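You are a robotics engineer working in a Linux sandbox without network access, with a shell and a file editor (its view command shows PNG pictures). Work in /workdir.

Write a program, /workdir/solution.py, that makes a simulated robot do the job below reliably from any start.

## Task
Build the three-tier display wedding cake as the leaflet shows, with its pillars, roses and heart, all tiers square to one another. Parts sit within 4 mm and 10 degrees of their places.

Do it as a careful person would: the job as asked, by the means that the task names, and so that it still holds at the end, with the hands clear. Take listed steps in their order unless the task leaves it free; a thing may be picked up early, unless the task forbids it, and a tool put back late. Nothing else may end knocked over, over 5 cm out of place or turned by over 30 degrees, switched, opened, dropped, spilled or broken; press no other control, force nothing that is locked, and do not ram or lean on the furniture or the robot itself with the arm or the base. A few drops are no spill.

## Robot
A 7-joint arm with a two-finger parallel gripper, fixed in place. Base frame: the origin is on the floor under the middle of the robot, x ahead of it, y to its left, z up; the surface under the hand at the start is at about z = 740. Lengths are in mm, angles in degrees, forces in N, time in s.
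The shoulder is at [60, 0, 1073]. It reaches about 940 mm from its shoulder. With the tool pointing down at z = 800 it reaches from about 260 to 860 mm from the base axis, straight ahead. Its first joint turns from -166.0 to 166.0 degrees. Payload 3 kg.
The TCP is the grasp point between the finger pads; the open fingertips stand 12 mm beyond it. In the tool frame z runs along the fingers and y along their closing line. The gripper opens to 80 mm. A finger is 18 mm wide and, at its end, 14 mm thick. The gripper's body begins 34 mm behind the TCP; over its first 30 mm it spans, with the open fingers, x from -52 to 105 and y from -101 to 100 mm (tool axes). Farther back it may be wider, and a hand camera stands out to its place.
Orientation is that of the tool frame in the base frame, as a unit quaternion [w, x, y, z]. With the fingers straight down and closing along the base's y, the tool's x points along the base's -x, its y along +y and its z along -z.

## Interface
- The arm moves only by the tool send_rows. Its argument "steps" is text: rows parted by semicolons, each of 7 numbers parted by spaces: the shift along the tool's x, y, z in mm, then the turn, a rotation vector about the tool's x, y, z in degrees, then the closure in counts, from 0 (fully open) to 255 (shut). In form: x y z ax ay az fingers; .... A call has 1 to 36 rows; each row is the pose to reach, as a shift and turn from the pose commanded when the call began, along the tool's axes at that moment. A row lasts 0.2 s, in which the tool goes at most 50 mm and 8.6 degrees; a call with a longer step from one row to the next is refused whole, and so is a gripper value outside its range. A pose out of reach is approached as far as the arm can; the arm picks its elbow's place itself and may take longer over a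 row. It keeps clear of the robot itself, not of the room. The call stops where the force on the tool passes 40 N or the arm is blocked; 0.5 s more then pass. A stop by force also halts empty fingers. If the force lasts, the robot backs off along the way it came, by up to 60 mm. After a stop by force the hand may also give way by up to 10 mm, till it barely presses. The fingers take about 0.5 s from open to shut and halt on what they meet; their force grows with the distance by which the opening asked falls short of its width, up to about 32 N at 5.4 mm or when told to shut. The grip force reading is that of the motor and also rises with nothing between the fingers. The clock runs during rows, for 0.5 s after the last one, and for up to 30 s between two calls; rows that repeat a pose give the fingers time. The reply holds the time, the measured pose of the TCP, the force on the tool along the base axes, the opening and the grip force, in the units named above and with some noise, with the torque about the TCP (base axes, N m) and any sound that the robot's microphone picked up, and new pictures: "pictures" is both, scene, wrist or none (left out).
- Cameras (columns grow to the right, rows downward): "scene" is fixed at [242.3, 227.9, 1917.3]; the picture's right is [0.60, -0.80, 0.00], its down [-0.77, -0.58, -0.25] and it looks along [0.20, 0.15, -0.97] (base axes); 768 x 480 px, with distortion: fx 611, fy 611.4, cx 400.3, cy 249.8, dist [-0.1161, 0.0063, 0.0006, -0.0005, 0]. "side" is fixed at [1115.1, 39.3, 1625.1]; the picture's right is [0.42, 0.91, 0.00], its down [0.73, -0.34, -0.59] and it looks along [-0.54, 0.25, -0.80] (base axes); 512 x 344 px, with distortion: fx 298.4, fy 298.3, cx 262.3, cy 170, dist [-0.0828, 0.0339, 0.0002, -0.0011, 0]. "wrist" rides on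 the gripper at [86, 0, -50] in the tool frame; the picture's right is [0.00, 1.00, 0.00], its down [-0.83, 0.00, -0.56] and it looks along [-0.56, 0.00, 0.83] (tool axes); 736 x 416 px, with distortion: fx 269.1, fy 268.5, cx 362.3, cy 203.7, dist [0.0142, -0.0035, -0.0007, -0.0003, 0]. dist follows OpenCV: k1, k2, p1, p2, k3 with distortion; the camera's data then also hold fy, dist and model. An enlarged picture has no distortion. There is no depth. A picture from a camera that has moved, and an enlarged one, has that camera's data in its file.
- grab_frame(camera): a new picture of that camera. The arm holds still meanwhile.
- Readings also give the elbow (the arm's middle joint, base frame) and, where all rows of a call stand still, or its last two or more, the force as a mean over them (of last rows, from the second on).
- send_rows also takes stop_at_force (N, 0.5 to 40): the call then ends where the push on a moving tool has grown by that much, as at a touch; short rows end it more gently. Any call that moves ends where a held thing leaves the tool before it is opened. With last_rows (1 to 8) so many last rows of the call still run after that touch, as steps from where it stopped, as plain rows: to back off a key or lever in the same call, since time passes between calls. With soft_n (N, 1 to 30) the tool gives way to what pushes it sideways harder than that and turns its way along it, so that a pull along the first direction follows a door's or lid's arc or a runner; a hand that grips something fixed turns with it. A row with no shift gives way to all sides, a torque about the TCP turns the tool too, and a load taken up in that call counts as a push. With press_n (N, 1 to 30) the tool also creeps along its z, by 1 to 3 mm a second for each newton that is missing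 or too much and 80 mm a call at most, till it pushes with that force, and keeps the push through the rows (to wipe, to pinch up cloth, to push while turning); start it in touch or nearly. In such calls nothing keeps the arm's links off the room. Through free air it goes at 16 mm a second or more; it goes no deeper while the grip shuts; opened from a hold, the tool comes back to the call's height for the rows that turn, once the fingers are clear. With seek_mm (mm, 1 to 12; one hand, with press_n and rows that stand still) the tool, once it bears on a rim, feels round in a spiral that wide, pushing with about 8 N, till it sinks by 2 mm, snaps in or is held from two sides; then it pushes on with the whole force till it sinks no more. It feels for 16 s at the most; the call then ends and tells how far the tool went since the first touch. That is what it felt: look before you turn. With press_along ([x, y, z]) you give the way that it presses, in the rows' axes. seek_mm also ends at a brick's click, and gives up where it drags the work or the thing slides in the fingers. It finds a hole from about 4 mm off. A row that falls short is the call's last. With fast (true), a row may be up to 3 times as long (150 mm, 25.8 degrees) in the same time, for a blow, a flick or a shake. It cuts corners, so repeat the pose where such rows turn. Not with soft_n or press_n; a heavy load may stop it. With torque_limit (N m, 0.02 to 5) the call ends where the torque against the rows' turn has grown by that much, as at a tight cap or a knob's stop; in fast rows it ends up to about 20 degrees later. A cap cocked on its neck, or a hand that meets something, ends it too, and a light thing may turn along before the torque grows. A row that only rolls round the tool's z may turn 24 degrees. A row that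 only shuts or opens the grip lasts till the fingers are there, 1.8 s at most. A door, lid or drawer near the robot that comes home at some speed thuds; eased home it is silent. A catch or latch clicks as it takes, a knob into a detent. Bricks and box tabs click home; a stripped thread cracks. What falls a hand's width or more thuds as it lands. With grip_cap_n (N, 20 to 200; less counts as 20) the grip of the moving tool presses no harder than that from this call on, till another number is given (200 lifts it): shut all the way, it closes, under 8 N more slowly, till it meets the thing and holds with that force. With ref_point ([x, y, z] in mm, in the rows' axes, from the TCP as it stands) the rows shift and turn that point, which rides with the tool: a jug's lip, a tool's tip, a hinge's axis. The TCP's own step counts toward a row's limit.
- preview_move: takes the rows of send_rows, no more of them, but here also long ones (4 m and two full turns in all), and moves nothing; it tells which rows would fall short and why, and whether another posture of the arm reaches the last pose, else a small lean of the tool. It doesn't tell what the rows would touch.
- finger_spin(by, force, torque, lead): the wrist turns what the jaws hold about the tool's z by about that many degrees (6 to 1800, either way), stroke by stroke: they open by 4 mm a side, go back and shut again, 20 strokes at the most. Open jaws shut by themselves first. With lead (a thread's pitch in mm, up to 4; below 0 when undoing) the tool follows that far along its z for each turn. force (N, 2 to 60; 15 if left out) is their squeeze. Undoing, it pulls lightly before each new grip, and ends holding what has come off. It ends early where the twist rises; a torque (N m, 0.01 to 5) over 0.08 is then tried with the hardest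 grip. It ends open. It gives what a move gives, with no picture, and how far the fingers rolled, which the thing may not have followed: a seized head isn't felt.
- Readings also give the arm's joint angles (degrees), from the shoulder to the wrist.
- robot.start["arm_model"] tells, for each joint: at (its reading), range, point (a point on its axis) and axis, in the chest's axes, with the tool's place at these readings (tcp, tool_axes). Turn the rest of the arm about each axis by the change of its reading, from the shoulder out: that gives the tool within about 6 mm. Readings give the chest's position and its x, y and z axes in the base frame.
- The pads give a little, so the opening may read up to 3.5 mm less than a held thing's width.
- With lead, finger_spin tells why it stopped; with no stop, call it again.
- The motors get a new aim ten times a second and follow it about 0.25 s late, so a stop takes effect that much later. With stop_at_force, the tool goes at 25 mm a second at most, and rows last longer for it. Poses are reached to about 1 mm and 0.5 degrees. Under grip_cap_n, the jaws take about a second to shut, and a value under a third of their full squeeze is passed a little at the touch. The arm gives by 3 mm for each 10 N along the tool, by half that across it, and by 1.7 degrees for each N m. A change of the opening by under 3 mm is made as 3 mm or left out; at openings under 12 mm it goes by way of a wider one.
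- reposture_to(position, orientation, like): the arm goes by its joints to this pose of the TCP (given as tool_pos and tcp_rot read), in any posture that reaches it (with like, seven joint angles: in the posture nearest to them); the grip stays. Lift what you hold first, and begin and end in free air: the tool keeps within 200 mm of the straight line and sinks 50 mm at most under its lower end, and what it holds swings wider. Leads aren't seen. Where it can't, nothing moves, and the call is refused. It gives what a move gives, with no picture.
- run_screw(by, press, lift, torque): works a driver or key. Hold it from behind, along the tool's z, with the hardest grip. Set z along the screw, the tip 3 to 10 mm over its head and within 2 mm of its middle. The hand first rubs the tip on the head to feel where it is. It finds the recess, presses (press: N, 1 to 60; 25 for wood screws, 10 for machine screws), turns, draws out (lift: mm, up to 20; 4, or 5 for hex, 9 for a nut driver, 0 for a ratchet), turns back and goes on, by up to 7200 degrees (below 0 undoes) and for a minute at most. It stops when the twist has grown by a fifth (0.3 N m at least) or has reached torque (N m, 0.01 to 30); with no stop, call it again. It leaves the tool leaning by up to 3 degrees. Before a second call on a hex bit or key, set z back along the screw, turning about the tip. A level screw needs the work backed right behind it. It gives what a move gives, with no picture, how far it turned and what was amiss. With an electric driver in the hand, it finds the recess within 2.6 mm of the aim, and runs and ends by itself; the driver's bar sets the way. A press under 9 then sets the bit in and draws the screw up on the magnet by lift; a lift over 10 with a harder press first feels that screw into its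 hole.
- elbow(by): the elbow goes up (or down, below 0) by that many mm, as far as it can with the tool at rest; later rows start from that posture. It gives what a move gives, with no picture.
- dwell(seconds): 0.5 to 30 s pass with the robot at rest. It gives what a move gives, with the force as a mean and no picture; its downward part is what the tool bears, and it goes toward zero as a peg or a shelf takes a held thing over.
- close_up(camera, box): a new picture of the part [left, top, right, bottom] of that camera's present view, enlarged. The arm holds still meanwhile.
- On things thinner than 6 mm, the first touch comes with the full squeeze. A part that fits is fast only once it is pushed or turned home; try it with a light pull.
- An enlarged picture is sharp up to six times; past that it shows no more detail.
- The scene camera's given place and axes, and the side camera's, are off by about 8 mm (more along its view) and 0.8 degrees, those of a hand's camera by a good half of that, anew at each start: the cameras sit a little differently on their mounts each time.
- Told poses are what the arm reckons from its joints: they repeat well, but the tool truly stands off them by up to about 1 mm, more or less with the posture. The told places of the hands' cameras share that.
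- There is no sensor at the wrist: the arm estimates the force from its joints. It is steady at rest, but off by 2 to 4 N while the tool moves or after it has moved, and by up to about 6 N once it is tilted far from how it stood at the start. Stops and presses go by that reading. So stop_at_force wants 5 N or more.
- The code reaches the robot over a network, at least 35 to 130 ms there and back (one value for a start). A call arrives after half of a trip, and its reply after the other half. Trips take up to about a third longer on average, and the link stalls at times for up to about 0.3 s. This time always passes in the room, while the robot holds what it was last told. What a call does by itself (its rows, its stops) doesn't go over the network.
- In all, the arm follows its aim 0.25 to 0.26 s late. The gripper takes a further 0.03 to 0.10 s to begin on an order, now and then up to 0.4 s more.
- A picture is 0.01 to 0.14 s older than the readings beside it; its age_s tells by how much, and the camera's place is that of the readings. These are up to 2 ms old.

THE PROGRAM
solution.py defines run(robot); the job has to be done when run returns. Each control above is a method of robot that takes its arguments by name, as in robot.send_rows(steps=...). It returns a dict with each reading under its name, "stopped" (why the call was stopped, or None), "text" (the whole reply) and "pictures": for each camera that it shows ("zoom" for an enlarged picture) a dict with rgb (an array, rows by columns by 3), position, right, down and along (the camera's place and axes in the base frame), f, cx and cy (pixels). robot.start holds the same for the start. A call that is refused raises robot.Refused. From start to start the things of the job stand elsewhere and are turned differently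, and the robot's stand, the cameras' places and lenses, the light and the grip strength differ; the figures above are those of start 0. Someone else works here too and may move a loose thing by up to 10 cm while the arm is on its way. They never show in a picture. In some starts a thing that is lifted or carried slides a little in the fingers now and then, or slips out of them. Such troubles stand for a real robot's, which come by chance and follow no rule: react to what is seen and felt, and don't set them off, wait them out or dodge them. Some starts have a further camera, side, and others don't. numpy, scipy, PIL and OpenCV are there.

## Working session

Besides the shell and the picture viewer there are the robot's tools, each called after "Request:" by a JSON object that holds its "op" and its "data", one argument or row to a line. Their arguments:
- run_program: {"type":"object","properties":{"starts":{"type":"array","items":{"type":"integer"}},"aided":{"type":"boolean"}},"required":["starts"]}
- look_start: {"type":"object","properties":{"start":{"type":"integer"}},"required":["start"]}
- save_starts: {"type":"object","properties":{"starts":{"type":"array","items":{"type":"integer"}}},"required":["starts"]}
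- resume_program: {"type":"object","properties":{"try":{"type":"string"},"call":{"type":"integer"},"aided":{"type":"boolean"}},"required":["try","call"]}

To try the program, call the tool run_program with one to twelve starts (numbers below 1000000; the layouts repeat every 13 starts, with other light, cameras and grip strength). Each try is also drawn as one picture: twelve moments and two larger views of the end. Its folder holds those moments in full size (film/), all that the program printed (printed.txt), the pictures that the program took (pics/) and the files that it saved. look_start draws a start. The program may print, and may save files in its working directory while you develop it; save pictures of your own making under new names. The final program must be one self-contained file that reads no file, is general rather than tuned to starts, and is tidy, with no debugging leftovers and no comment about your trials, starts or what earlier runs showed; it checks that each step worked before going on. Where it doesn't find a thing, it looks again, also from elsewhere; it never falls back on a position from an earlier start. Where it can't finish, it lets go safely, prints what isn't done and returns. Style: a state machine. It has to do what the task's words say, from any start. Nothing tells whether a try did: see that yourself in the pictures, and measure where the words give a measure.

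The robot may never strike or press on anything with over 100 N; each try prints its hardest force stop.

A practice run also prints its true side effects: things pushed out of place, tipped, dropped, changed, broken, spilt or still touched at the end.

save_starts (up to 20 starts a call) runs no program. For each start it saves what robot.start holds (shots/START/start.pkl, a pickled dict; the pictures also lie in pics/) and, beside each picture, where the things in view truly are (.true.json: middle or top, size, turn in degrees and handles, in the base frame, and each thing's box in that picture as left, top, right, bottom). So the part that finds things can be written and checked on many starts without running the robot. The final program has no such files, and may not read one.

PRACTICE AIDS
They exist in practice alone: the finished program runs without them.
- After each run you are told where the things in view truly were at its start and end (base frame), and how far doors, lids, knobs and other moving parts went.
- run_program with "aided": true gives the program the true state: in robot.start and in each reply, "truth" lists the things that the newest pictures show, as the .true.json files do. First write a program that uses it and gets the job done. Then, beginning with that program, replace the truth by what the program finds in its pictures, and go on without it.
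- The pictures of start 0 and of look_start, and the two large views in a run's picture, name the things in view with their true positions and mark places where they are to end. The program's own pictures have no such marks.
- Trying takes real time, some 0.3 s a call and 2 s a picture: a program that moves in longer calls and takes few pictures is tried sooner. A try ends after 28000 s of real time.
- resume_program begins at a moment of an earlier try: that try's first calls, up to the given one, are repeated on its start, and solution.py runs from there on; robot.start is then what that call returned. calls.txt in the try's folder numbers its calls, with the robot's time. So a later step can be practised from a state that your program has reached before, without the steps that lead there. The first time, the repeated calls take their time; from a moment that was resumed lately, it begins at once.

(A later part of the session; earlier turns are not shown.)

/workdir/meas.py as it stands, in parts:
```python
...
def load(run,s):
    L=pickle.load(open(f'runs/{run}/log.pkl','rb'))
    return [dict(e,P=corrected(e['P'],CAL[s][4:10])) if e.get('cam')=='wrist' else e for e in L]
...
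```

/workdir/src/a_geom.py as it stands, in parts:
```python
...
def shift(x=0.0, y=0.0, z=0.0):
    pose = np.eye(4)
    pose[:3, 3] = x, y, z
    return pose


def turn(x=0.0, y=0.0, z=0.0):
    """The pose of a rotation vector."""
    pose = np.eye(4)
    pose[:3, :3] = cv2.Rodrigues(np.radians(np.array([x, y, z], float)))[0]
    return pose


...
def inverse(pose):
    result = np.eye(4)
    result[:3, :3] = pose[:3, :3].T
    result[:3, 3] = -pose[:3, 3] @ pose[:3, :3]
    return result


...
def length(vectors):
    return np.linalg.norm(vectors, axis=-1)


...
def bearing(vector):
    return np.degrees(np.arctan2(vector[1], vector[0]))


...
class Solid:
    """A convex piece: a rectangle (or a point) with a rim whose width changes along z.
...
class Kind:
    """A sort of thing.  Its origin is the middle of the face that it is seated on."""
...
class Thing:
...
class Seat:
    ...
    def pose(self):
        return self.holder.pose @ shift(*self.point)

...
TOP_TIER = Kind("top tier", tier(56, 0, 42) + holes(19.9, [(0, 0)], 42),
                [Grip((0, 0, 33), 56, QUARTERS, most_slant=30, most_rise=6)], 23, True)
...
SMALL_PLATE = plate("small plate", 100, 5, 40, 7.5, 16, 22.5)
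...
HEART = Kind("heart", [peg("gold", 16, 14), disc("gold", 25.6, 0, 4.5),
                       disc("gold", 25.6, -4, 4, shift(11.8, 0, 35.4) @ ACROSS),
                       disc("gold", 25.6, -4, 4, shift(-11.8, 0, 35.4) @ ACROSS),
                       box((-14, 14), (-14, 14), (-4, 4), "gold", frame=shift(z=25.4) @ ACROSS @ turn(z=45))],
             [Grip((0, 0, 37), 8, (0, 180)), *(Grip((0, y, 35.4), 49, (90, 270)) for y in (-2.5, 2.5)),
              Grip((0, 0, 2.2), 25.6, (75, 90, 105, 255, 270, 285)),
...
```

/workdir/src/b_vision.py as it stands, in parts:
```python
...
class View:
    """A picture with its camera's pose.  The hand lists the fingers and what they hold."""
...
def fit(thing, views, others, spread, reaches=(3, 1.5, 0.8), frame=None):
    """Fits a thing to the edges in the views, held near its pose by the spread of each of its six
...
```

View /workdir/v/m.png

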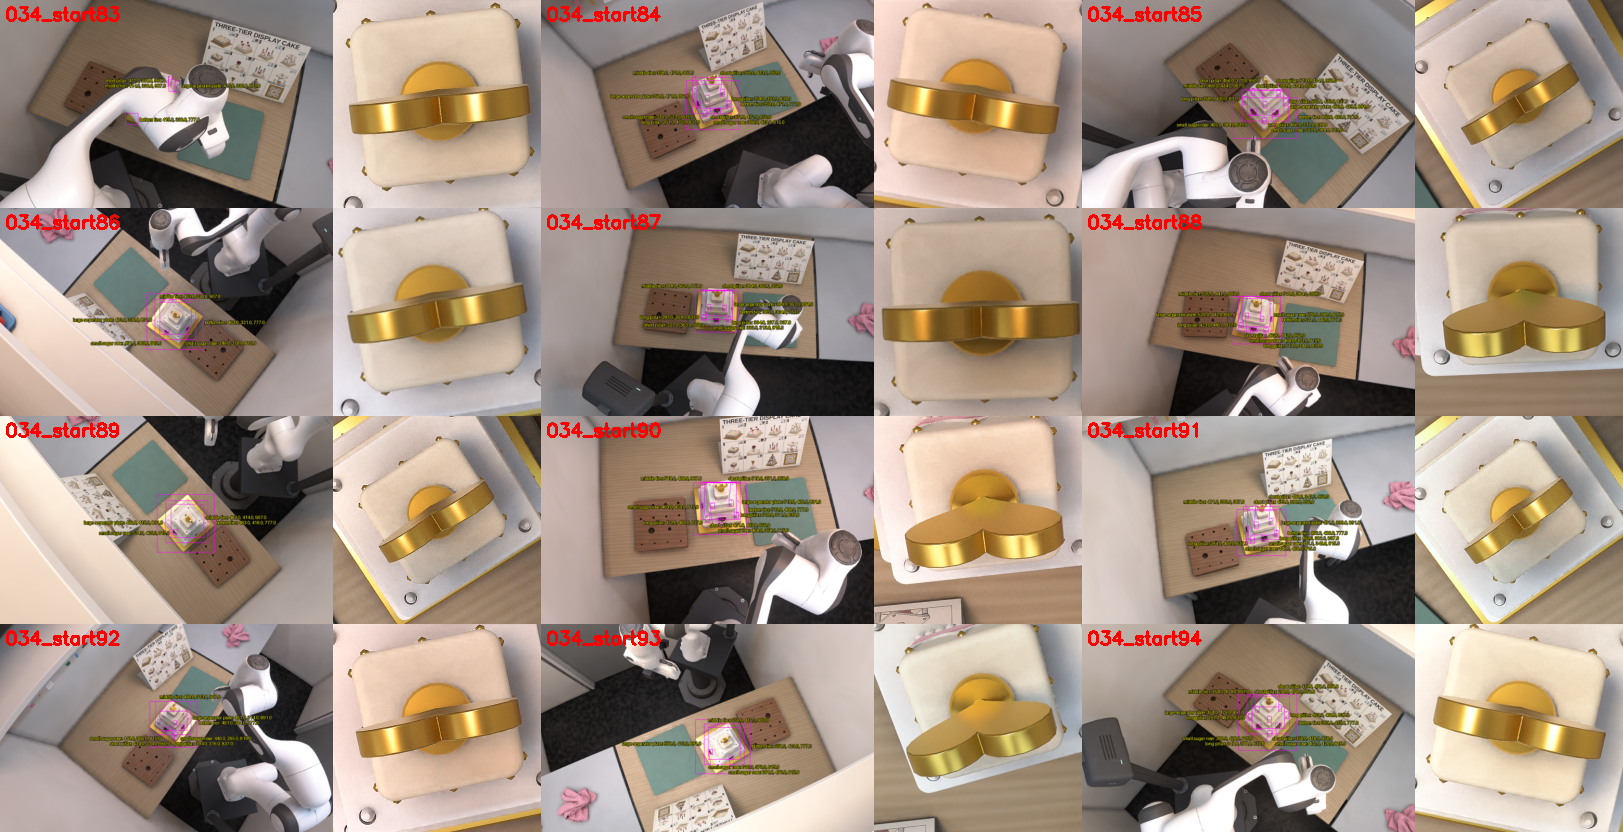

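```bash
cd /workdir; head -3 runs/034_start84/calls.txt | cut -c1-250; for s in 83 84 85 86 87 88 89 90 91 92 93 94; do echo "== $s: $(grep -oiE 'stopped[^"]{0,90}' runs/034_start$s/calls.txt | sed -E 's/[0-9]+/N/g' | sort | uniq -c | tr '\n' ';' | cut -c1-400)"; done; cat lib.py; grep -n "^class View" -A44 solution.py; grep -n "^def fit(" -A14 solution.py
```

```text
1 0.1 s grab_frame
2 3.4 s send_rows
3 3.5 s grab_frame
== 83: 
== 84: 
== 85: 
== 86: 
== 87: 
== 88: 
== 89: 
== 90: 
== 91: 
== 92: 
== 93: 
== 94: 
import glob,pickle,sys,time
exec(''.join(open(f).read() for f in sorted(glob.glob('/workdir/src/*.py'))))
np.set_printoptions(precision=2,suppress=True,linewidth=170)
CAL=pickle.load(open('/workdir/cal.pkl','rb'))
def oldviews(run,s):
    L=pickle.load(open(f'/workdir/runs/{run}/log.pkl','rb')); out=[]
    for e in L:
        if e.get('cam')=='wrist':
            T=shift(*e['p']); T[:3,:3]=e['R']
            v=View(e['P'],[Thing(fingers(round(e['w'])),T)]); v.pose=v.told@shift(*CAL[s][4:7])@turn(*CAL[s][7:10]); v.tag=e['tag']; v.e=e; out.append(v)
    return out,L
def draw(v,things,others=(),sc=1,allsol=False,col=(0,255,255)):
    im=cv2.resize(v.rgb,None,fx=sc,fy=sc,interpolation=cv2.INTER_CUBIC) if sc!=1 else v.rgb.copy()
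    for t in things:
        if allsol:
            for s in t.kind.solids:
                for r in s.rings:
                    W=transform(t.pose,r)
                    if ((W-v.eye)@v.pose[:3,2]>5).all(): cv2.polylines(im,[np.int32((v.project(W)+.5)*sc*16-8)],True,col,1,cv2.LINE_AA,4)
        else:
            P=v.outline(t,[o for o in others if o is not t])[:,:3]
            for p in v.project(transform(t.pose,P)): cv2.circle(im,tuple(np.int32((p+.5)*sc*16-8)),14,col,-1,cv2.LINE_AA,4)
    return im
def crop(v,im,X,half,out=360,sc=1):
    c=(v.project(np.array(X,float))+.5)*sc-.5; h=half*v.pixels_per_mm(np.array(X,float))*sc; k=out/2/h
    return cv2.warpAffine(im,np.array([[k,0,out/2-k*c[0]],[0,k,out/2-k*c[1]]]),(out,out),flags=cv2.INTER_AREA if k<1 else cv2.INTER_LINEAR)
def sheet(ims,cols=2,f='/workdir/v/m.png'):
    H=max(i.shape[0] for i in ims);W=max(i.shape[1] for i in ims); o=np.zeros((H*-(-len(ims)//cols),W*cols,3),np.uint8)
    for k,i in enumerate(ims): o[k//cols*H:k//cols*H+i.shape[0],k%cols*W:k%cols*W+i.shape[1]]=i
    cv2.imwrite(f,o[...,::-1])
def pp(T): return '%s yaw %.2f tilt %.2f'%(T[:3,3],bearing(T[:3,0]),tilt(T))
import json,os
KINDS={k.name:k for k in list(globals().values()) if isinstance(k,Kind)}
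def runviews(run,sel=None):
    d=glob.glob(f'/workdir/runs/{run}*')[0] if not os.path.isdir(f'/workdir/runs/{run}') else f'/workdir/runs/{run}'
    LOG=pickle.load(open(d+'/log.pkl','rb'))
    fs=[f for f in sorted(glob.glob(d+'/pics/*.json'),key=lambda f:int(os.path.basename(f).split('_')[0])) if not os.path.basename(f).startswith('000') and 'true' not in f and 'side' not in f and 'scene' not in f]
    js=[(f,json.load(open(f))) for f in fs]; out=[]; k=0
    for i,e in enumerate(LOG['views']):
        while k<len(js) and not (abs(np.array(js[k][1]['position'])-e['told'][:3,3]).max()<.06 and abs(js[k][1]['f']-e['f'])<.06): k+=1
        if k==len(js): break
        f,j=js[k]; k+=1
        if sel is not None and not (sel(e) if callable(sel) else i in sel): continue
        j['rgb']=cv2.imread(f[:-4]+'png')[...,::-1].copy()
        v=View(j,[Thing(fingers(round(e['opening'])),e['tool'])]); v.tag=e['tag']; v.e=e; v.index=i
        v.things=[Thing(KINDS[n],T) for n,T in e['things']]
        if 'cal' in LOG: v.pose=shift(*-LOG['cal'][0])@v.told@LOG['cal'][2]
        out.append(v)
    return out,LOG
def bench_of(run,things=None):
    LOG=pickle.load(open(f'/workdir/runs/{run}/log.pkl','rb')); n=int(run.split('start')[1])%13
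    class R: start=pickle.load(open(f'/workdir/shots/{n}/start.pkl','rb'))
    if 'start' in LOG: R.start.update(LOG['start'])
    b=Bench(R,Arm(R)); b.offset,b.mount,b.mount_error=LOG['cal']; b.table_tint=LOG['tint']
    items=things or LOG.get('things') or [(n,P,None) for n,P in LOG['views'][-1]['things']]
    b.things=[Thing(KINDS[n],P) for n,P,_ in items]
    if b.all(RACK): b.seats+=[Seat(k,b.one(RACK),p) for k,p in RACK_HOLES]
    for k,h,P in STEPS:
        if b.all(h): b.seats+=[Seat(k,b.one(h),p) for p in P]
    for t,(n,P,s) in zip(b.things,items):
        if s: t.seat=[x for x in b.seats if x.holder.kind.name==s[0] and x.point==s[1] and x.kind is t.kind][0]
    return b
420:class View:
421-    """A picture with its camera's pose.  The hand lists the fingers and what they hold."""
422-
423-    def __init__(self, picture, hand=()):
424-        self.told = shift(*picture["position"])
425-        axes = np.array([picture["right"], picture["down"], picture["along"]]).T
426-        self.told[:3, :3] = Rotation.from_matrix(axes).as_matrix()
427-        self.pose, self.hand = self.told, hand
428-        self.focal = np.array([picture["f"], picture.get("fy", picture["f"])])
429-        self.centre = np.array([picture["cx"], picture["cy"]])
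430-        self.lens = picture.get("dist")
431-        self.rgb = np.asarray(picture["rgb"])
432-        self.size = np.array(self.rgb.shape[1::-1])
433-        smooth = cv2.GaussianBlur(self.rgb.astype(np.float32), (0, 0), 0.7) + 12
434-        self.features = np.dstack([smooth.mean(2), np.log(smooth[..., 0] / smooth[..., 1]),
435-                                   np.log(smooth[..., 2] / smooth[..., 1])])
436-
437-    @property
438-    def eye(self):
439-        return self.pose[:3, 3]
440-
441-    def project(self, points, pose=None):
442-        local = transform(inverse(self.pose if pose is None else pose), points)
443-        ray = local[..., :2] / np.maximum(local[..., 2:], abs(local[..., :2]).max(-1, keepdims=True) / 12 + 1e-6)
444-        if self.lens is not None:
445-            k1, k2, p1, p2 = self.lens[:4]
446-            square = np.minimum((ray ** 2).sum(-1, keepdims=True), 3.5)
447-            ray = ray * (1 + k1 * square + k2 * square ** 2 + 2 * (ray @ [p2, p1])[..., None]) + square * [p2, p1]
448-        return ray * self.focal + self.centre
449-
450-    def pixels_per_mm(self, points):
451-        return self.focal[0] / np.maximum((points - self.eye) @ self.pose[:3, 2], 1)
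452-
453-    def shows(self, pixels, margin=2):
454-        return ((pixels > margin) & (pixels < self.size - 1 - margin)).all(-1)
455-
456-    def sample(self, pixels, image=None):
457-        image = self.features if image is None else image
458-        return cv2.remap(image, pixels.astype(np.float32), None, cv2.INTER_LINEAR, borderMode=cv2.BORDER_REPLICATE)
459-
460-    def heights(self, things):
461-        """For each pixel, the top of the highest thing or finger that it shows."""
462-        image = np.zeros(self.rgb.shape[:2], np.float32)
463-        pieces = [transform(thing.pose, solid.corners) for thing in [*things, *self.hand]
464-                  if thing.kind not in (TABLE, WALLS) for solid in thing.kind.body]
528:def fit(thing, views, others, spread, reaches=(3, 1.5, 0.8), frame=None):
529-    """Fits a thing to the edges in the views, held near its pose by the spread of each of its six
530-    freedoms (in the frame, or else about its middle); a seventh lets rough outlines swell or shrink.
531-    Gives the pose and the share of its outline that lies on edges, NaN if too little of it shows."""
532-    change, spread = np.zeros(7), np.r_[spread, 1.0]
533-    frame = shift(*thing.middle) if frame is None else frame
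534-    for reach in reaches:
535-        moved = Thing(thing.kind, nudged(thing.pose, change, frame))
536-        outlines = [(view, view.outline(moved, others)) for view in views]
537-        seen = [(view, outline, *view.find_edges(moved.pose, outline, reach))
538-                for view, outline in outlines if len(outline) > 5]
539-        if sum(len(s[1]) for s in seen) < 20:
540-            return thing.pose, np.nan
541-
542-        def misses(change):
```

```bash
cd /workdir; ls runs/034_start89/pics | sort -n | tail -14; cat runs/034_start89/pics/$(ls runs/034_start89/pics | grep json | sort -n | tail -1); echo; grep -n "def close_up" -A24 solution.py; grep -n "def picture" -A12 solution.py; grep -nE "^(SEATED|STANDING|RESTING|LOOSE)" solution.py; grep -n "stopped on its way" -B14 -A3 solution.py
```

```text
720_zoom.json
720_zoom.png
722_zoom.json
722_zoom.png
723_wrist.json
723_wrist.png
729_zoom.json
729_zoom.png
732_zoom.json
732_zoom.png
734_zoom.json
734_zoom.png
736_zoom.json
736_zoom.png
{"position": [501.3, 315.1, 1196.5], "right": [-0.9827, -0.1848, 0.0032], "down": [-0.1516, 0.8158, 0.5581], "along": [-0.1057, 0.548, -0.8298], "f": 765.8, "cx": 365.7, "cy": 155.8, "age_s": 0.039}
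1110:    def close_up(self, thing, spare=10):
1111-        """A picture enlarged on the thing and that many mm round it."""
1112-        return self.picture((thing.corners[::5, None] + lattice(spare, spare)).reshape(-1, 3))
1113-
1114-    def look_round(self, thing, spare=25):
1115-        """Close pictures of a thing from several sides."""
1116-        views = []
1117-        for yaw, slant in ((0, 30), (-60, 0), (60, 0)):
1118-            if self.face(thing.middle, 160 + 0.7 * thing.kind.radius, yaw, slant, [thing], views):
1119-                views.append(self.close_up(thing, spare))
1120-        return views
1121-
1122-    def travel(self, goal):
1123-        return self.arm.travel(goal, self.obstacles, self.hand_skin)
1124-
1125-    def face(self, target, distance, yaw=0, slant=25, ignore=(), taken=()):
1126-        """Points the camera at the target, as near to the yaw (from straight out) and the slant as
1127-        reach, room and a clear sight allow, and from another side than the views taken.  False if it can't."""
1128-        options = []
1129-        for option_yaw, option_slant, extra in product(range(-90, 181, 30), (-15, 0, 15, 30), (0, 70, 160)):
1130-            pose = turn(z=bearing(target) + option_yaw) @ DOWNWARD @ turn(y=option_slant)
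1131-            camera = pose @ self.mount
1132-            eye = target - camera[:3, 2] * (distance + extra)
1133-            alike = sum(angle_between(eye - target, view.eye - target) < 22 for view in taken)
1134-            options.append((abs(option_yaw - yaw) / 45 + abs(option_slant - slant) / 15 + extra / 50 + 4 * alike,
1097:    def picture(self, points=None):
1098-        """A picture from the hand, enlarged on the points if any are given."""
1099-        hand = [Thing(fingers(round(self.arm.opening)), self.arm.pose)] + ([self.held] if self.load else [])
1100-        if points is not None:
1101-            pixels = self.wide.project(points, self.arm.pose @ self.mount @ self.mount_error)
1102-            size = self.wide.size
1103-            half = np.clip((np.ptp(pixels, axis=0) / size).max(), 1 / 6, 1) * size / 2
1104-            middle = np.clip((pixels.min(0) + pixels.max(0)) / 2, half, size - half)
1105-            if half[0] < 0.45 * size[0]:
1106-                frame = [int(round(value)) for value in (*(middle - half), *(middle + half))]
1107-                return self.corrected(View(self.robot.close_up(camera="wrist", box=frame)["pictures"]["zoom"], hand))
1108-        return self.corrected(View(self.robot.grab_frame(camera="wrist")["pictures"]["wrist"], hand))
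1109-
967:STANDING = (4, 4, 0.02, 0.005, 0.005, 3)
968:SEATED = (2, 2, 0.7, 0.7, 0.7, 3)
969:RESTING = (4, 4, 3, 1, 1, 3)
970:LOOSE = (3, 3, 3, 6, 6, 6)
930-            if abs(joints - self.joints).max() < 30:
931-                return
932-            postures = np.linspace(self.joints, joints, 20)
933-            poses = [self.frames(posture)[0] for posture in postures]
934-            if min(*clearances(poses, skin, things, 70), *self.link_clearances(postures, things)) >= 70:
935-                x, y, z, w = Rotation.from_matrix(goal[:3, :3]).as_quat().tolist()
936-                with suppress(self.robot.Refused):
937-                    return self.read(self.robot.reposture_to(position=goal[:3, 3].tolist(), orientation=[w, x, y, z],
938-                                                             like=joints.tolist()))
939-            self.rise(min(45, goal[2, 3] - self.pose[2, 3]), 8, stop_at_force=15)
940-
941-    def follow_route(self, goal, things, skin):
942-        legs = self.route(goal, things, skin)
943-        if legs and not self.follow([pose for leg in legs for pose in leg + leg[-1:]] + [goal]):
944:            raise Trouble("the arm was stopped on its way")
945-        return legs is not None
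946-
947-    def travel(self, goal, things, skin):
```

```bash
cd /workdir; cat > t7.py <<'E'
from lib import *
TRUE={83:((415,330,-45),[(414,386),(358,329),(415,273),(471,330)]),84:((359,471,-48),[(301,472),(360,526),(415,467),(356,413)]),
85:((456,435,-45),[(456,491),(399,434),(513,434),(456,377)]),86:((403,331,-41),[(406,273),(459,333),(399,386),(346,326)]),
87:((385,364,-45),[(384,418),(327,363),(440,362),(384,305)]),88:((521,442,-47),[(522,497),(463,443),(577,438),(518,384)]),
89:((483,416,-46),[(483,470),(425,415),(539,412),(481,357)]),90:((519,408,45),[(518,464),(461,407),(518,351),(574,408)]),
91:((492,400,-45),[(548,399),(490,455),(435,398),(492,342)]),92:((491,314,-46),[(489,257),(547,312),(492,370),(434,314)]),
93:((558,413,-36),[(503,403),(550,467),(614,420),(567,356)]),94:((355,475,-49),[(359,531),(298,478),(350,418),(410,470)])}
def moved(kind,T): return [Solid(s.colour,list(zip(s.z,s.rim)),s.half,T@s.frame) for s in kind.solids]
STACK=Kind('stack',moved(SMALL_PLATE,shift())+moved(TOP_TIER,shift(z=5))+moved(HEART,shift(z=47)))
FLAT=(2,2,.02,.005,.005,3); ims=[]
for s,((x,y,yaw),P) in TRUE.items():
    d=f'runs/034_start{s}'; c=np.mean(P,0); yaw=(yaw+90)%90-90
    fs=sorted(glob.glob(d+'/pics/*.json'),key=lambda f:int(os.path.basename(f).split('_')[0]))[-3:]
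    base=shift(*c,980)@turn(z=yaw); views=[]
    for f in fs:
        j=json.load(open(f)); j['rgb']=cv2.imread(f[:-4]+'png')[...,::-1].copy(); v=View(j)
        best=max((fit(Thing(STACK,shift(dx,dy,dz)@base),[v],[],(5,5,5,.5,.5,2),(8,5,3,1.5,.8)) for dx in(-4,0,4) for dy in(-4,0,4) for dz in (0,)),key=lambda r:np.nan_to_num(r[1]))
        v.pose=base@inverse(best[0])@v.told; views.append(v)
    T=[Thing(SMALL_PLATE,base),Thing(TOP_TIER,base@shift(z=5)),Thing(HEART,base@shift(z=47))]; sh=[]
    for _ in range(2):
        sh=[]
        for t in T: t.pose,q=fit(t,views,[o for o in T if o is not t],FLAT,(3,1.5,.8)); sh.append(q)
    p,t,h=[t.pose[:2,3] for t in T]; e=c-(x,y); yw=[bearing(t.pose[:3,0]) for t in T]
    print(s,'pillars off axis %.1f | tier-plate %.1f heart-tier %.1f | off axis: tier %.1f heart %.1f | turn tier %.1f heart %.1f | shares'%(length(e),length(t-p),length(h-t),length(e+t-p),length(e+h-p),yw[1]-yw[0],yw[2]-yw[0]),np.array(sh))
E
python3 t7.py
python3 - <<'E'
import glob,os,cv2,numpy as np
ims=[]
for s in (84,87,91,93):
    d=f'/workdir/runs/034_start{s}'
    calls=[l.split() for l in open(d+'/calls.txt')]
    fs=sorted((f for f in glob.glob(d+'/pics/*.png') if 'zoom' in f or 'wrist' in f),key=lambda f:int(os.path.basename(f).split('_')[0]))
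    print(s,''.join('w' if 'wrist' in f else 'z' for f in fs))
E
```

```text
83 pillars off axis 0.7 | tier-plate 0.8 heart-tier 0.8 | off axis: tier 1.5 heart 0.7 | turn tier -0.3 heart -0.2 | shares [0.85 0.8  0.86]
84 pillars off axis 1.8 | tier-plate 0.1 heart-tier 0.0 | off axis: tier 1.8 heart 1.8 | turn tier -0.0 heart 0.4 | shares [0.96 0.77 0.81]
85 pillars off axis 1.0 | tier-plate 0.5 heart-tier 0.5 | off axis: tier 1.1 heart 0.9 | turn tier -0.7 heart -0.2 | shares [0.9  0.68 0.88]
86 pillars off axis 1.6 | tier-plate 0.1 heart-tier 0.2 | off axis: tier 1.7 heart 1.6 | turn tier 0.0 heart 1.0 | shares [0.86 0.78 0.74]
87 pillars off axis 2.4 | tier-plate 0.3 heart-tier 0.5 | off axis: tier 2.7 heart 2.2 | turn tier 0.2 heart 0.2 | shares [0.81 0.6  0.69]
88 pillars off axis 1.8 | tier-plate 0.4 heart-tier 0.4 | off axis: tier 2.2 heart 1.8 | turn tier 0.2 heart 1.1 | shares [0.99 0.64 0.87]
89 pillars off axis 2.7 | tier-plate 0.3 heart-tier 0.5 | off axis: tier 3.0 heart 2.5 | turn tier -0.1 heart -0.6 | shares [0.91 0.72 0.82]
90 pillars off axis 1.3 | tier-plate 0.9 heart-tier 1.1 | off axis: tier 2.2 heart 1.2 | turn tier -0.7 heart 0.2 | shares [0.93 0.67 0.85]
91 pillars off axis 1.7 | tier-plate 0.7 heart-tier 0.8 | off axis: tier 2.4 heart 1.6 | turn tier -0.6 heart -0.3 | shares [0.85 0.66 0.82]
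92 pillars off axis 0.9 | tier-plate 0.2 heart-tier 0.6 | off axis: tier 1.1 heart 0.6 | turn tier -0.2 heart -0.2 | shares [0.94 0.74 0.82]
93 pillars off axis 1.6 | tier-plate 0.2 heart-tier 0.1 | off axis: tier 1.8 heart 1.7 | turn tier 0.3 heart -0.4 | shares [0.9  0.68 0.87]
94 pillars off axis 1.1 | tier-plate 0.4 heart-tier 0.4 | off axis: tier 1.5 heart 1.2 | turn tier 0.1 heart -0.2 | shares [0.91 0.77 0.92]
84 wwwwzzzzzwwwzzzzzzzzzzzzzzzzzzwzzzzzzzzzwzzzzzwwwwwwzzzzzzzzzzzzzzzzzzzzzwzzzzzzzzzwzzzzzzzwzzzzwzzzzzzzwzzzzzzzwzzzzwzzzzwzzzzwzzzzzzzzwwwzzzzzzzzzwwwwwwwwwzzzzzwwzzzzzzzwzzzzzzzwzzzzwzzzzwzzzzwzzzzzzzzzzwzzzzzzzzzzwzzzzzzzzzzwzzzz
87 wwwwzzzwzwwwwwzzzzzzzzzzzzzwzzzzzzzzzwzzzzzzwzzzzwzzzzzzzwzzzzzzzwzzzzzzzwzzzzwzzzzwzzzwwwwwwwwzzzzzzzzzzzzzzzzzzzzzzzzzzzzzzzwzzzzzzzzwwzzzzzzzwwwwwwwwwwwzzzwwwwwzzzzzzzwwwzzzzzzzwzzzzzzzwzzzzwzzzzwzzzzwzzzzzzzzzwwzzzzzzzzwwwwwwzzzzzzwzzzzzzwwwwwwwwzzzzzzzzzzwzzzz
91 wwwwzzzwzwwwzwzzzzzzzzzzzzzzwwwwwwzwzzzzzzzwzzzzzzzzzwzzzzzzwzzzzzwwwwwwzwzzzzzzzzzzzzzwzzzzzzzwzzzzzzzzzzzzzzzzzzzzzwzzzzzzzwzzzzwzzzzwzzzzwzzzzzzzwwwwwzzzzzzzwwwzzzzzzzwzzzzzzwwwwwwzwzzzzzzzzzzwwwwwwwzwzzzzzzzzzzwzzzzzzwzzzzwzzzzwzzzzzzzwzzzzzzzzzwwzzzzzzzzzzwzzzzzzzwzzzz
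93 wwwwzzzwzwwwzwzzzzzzzzzzwzzzzzzzzzwzzzzzzwzzzwwwwwwzwzzzzzzzzzzzzzwzzzzzzzzzwzzzzwzzzzzzzwzzzzzzzzzwzzzzzzzwzzzzwzzzzwzzzzwzzzzzzzwwwwwzzzzzzzwwwzzzzzzzwzzzzzzzwzzzzwzzzzwzzzzwzzzzzzzzzzwzzzzzzzzzzwzzzzzzzwzzzz
```

```bash
cd /workdir; python3 - <<'E'
import glob,os,re,cv2,numpy as np
ims=[]
for s in (84,87,91,93):
    d=f'/workdir/runs/034_start{s}'
    fs=sorted((f for f in glob.glob(d+'/pics/*.png') if 'zoom' in f or 'wrist' in f),key=lambda f:int(os.path.basename(f).split('_')[0]))
    t=''.join('w' if 'wrist' in f else 'z' for f in fs)
    for m in re.finditer('w{6,}',t):
        i=m.start(); row=[]
        for k in (i-1,i,i+2):
            im=cv2.resize(cv2.imread(fs[k]),(276,156),interpolation=cv2.INTER_AREA); cv2.putText(im,f'{s}:{os.path.basename(fs[k])[:-4]}',(4,16),0,.5,(0,0,255),2); row.append(im)
        ims.append(np.hstack(row))
if len(ims)%2: ims.append(ims[0]*0)
cv2.imwrite('v/m.png',np.vstack([np.hstack(ims[i:i+2]) for i in range(0,len(ims),2)]))
E
```

```text
(no output)
```

View /workdir/v/m.png

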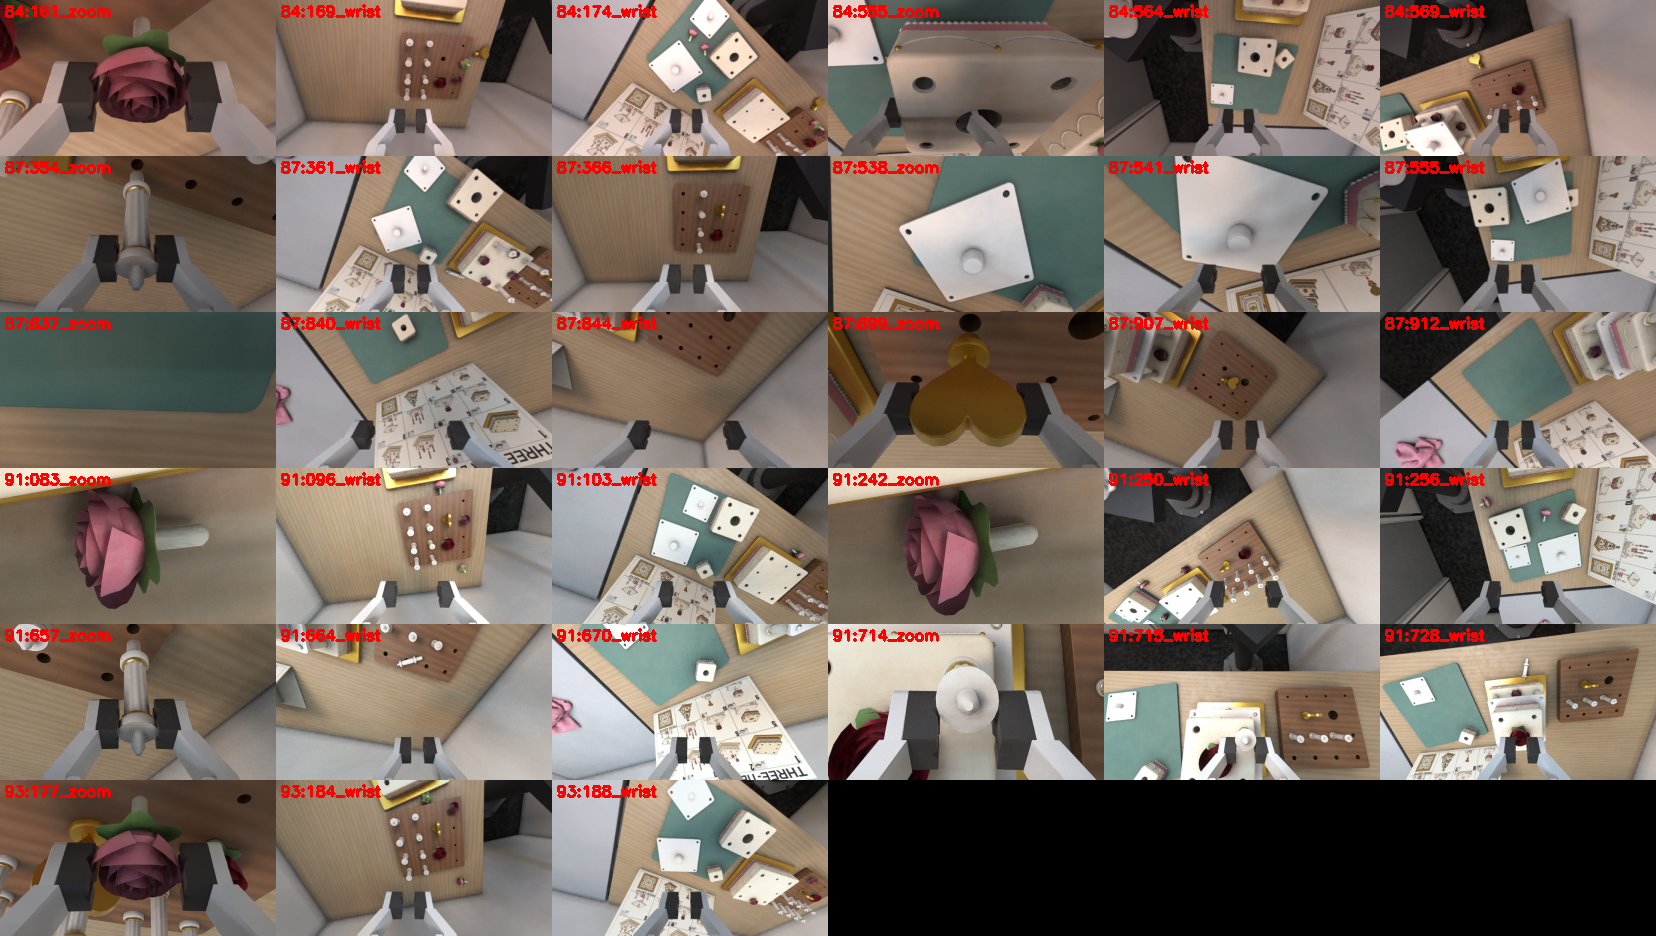

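```bash
cd /workdir; python3 - <<'E'
import glob,os,re,cv2,numpy as np
d='/workdir/runs/034_start84'
n=lambda f:int(os.path.basename(f).split('_')[0])
fs=sorted((f for f in glob.glob(d+'/pics/*.png') if 'zoom' in f or 'wrist' in f),key=n)
w=[f for f in fs if 'wrist' in f and n(f)<175]; z=[f for f in fs if 125<n(f)<=161]
print([os.path.basename(f) for f in w],[os.path.basename(f) for f in z])
sel=sorted(set(w[1:]+z[-6:]),key=n)[:20]
ims=[]
for f in sel:
    im=cv2.resize(cv2.imread(f),(414,234),interpolation=cv2.INTER_AREA); cv2.putText(im,os.path.basename(f)[:-4],(4,16),0,.55,(0,0,255),2); ims.append(im)
while len(ims)%4: ims.append(ims[0]*0)
cv2.imwrite('v/m.png',np.vstack([np.hstack(ims[i:i+4]) for i in range(0,len(ims),4)]))
E
```

```text
['000_wrist.png', '003_wrist.png', '006_wrist.png', '009_wrist.png', '032_wrist.png', '034_wrist.png', '037_wrist.png', '098_wrist.png', '136_wrist.png', '169_wrist.png', '171_wrist.png', '174_wrist.png'] ['126_zoom.png', '132_zoom.png', '135_zoom.png', '136_wrist.png', '143_zoom.png', '147_zoom.png', '150_zoom.png', '154_zoom.png', '161_zoom.png']
```

View /workdir/v/m.png

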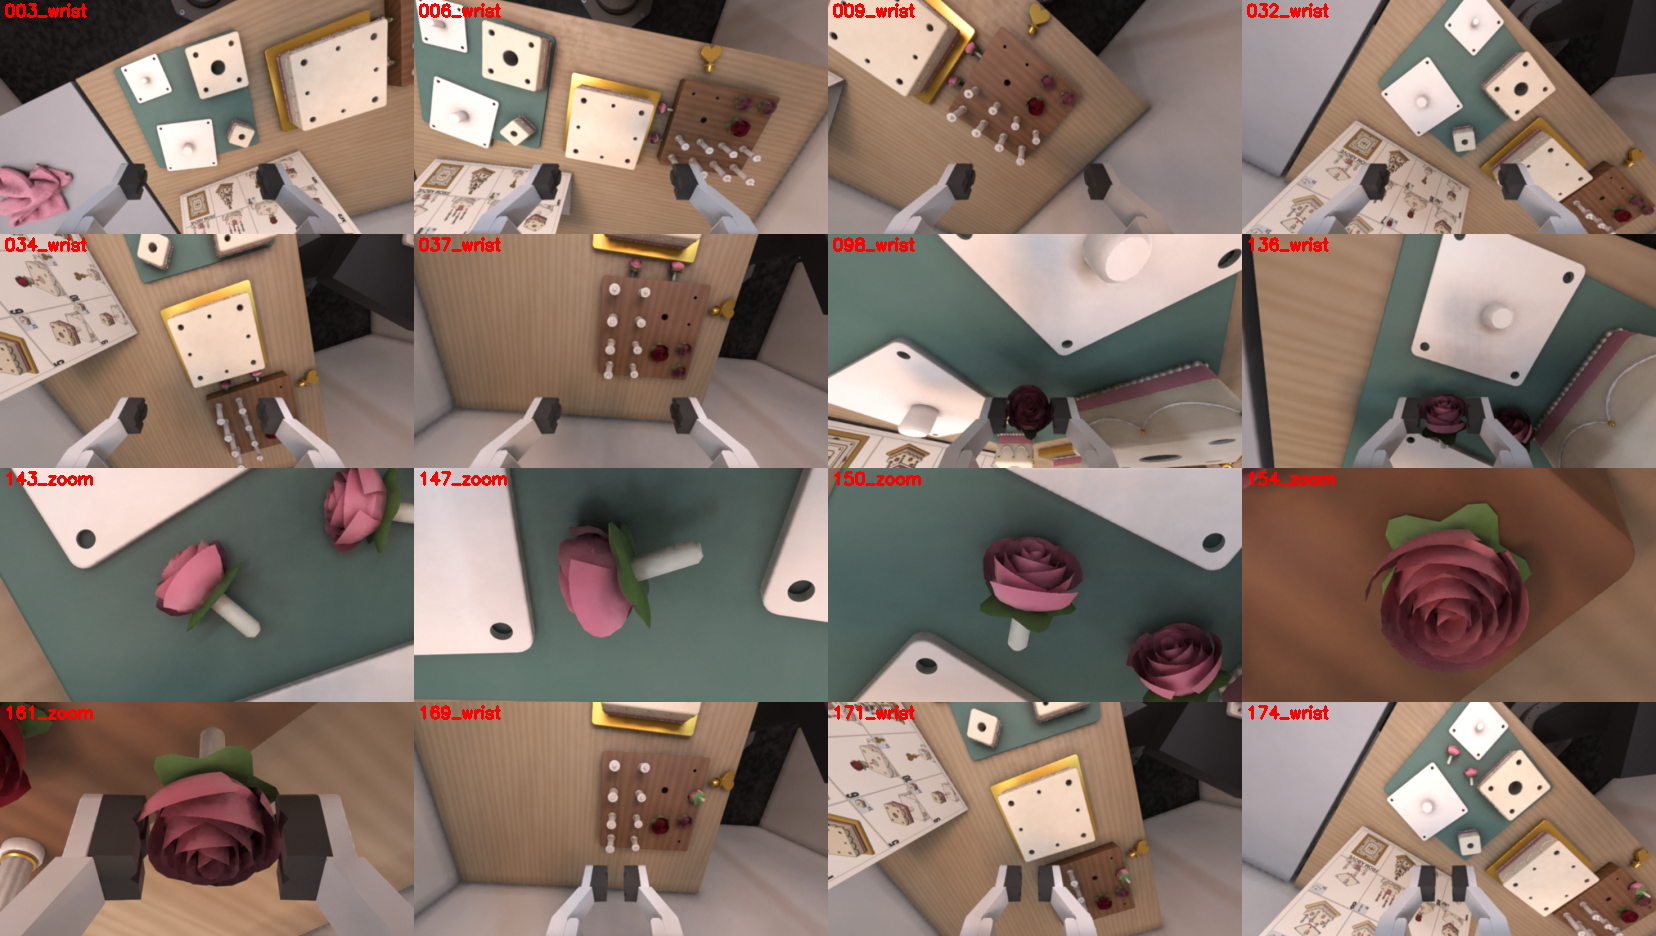

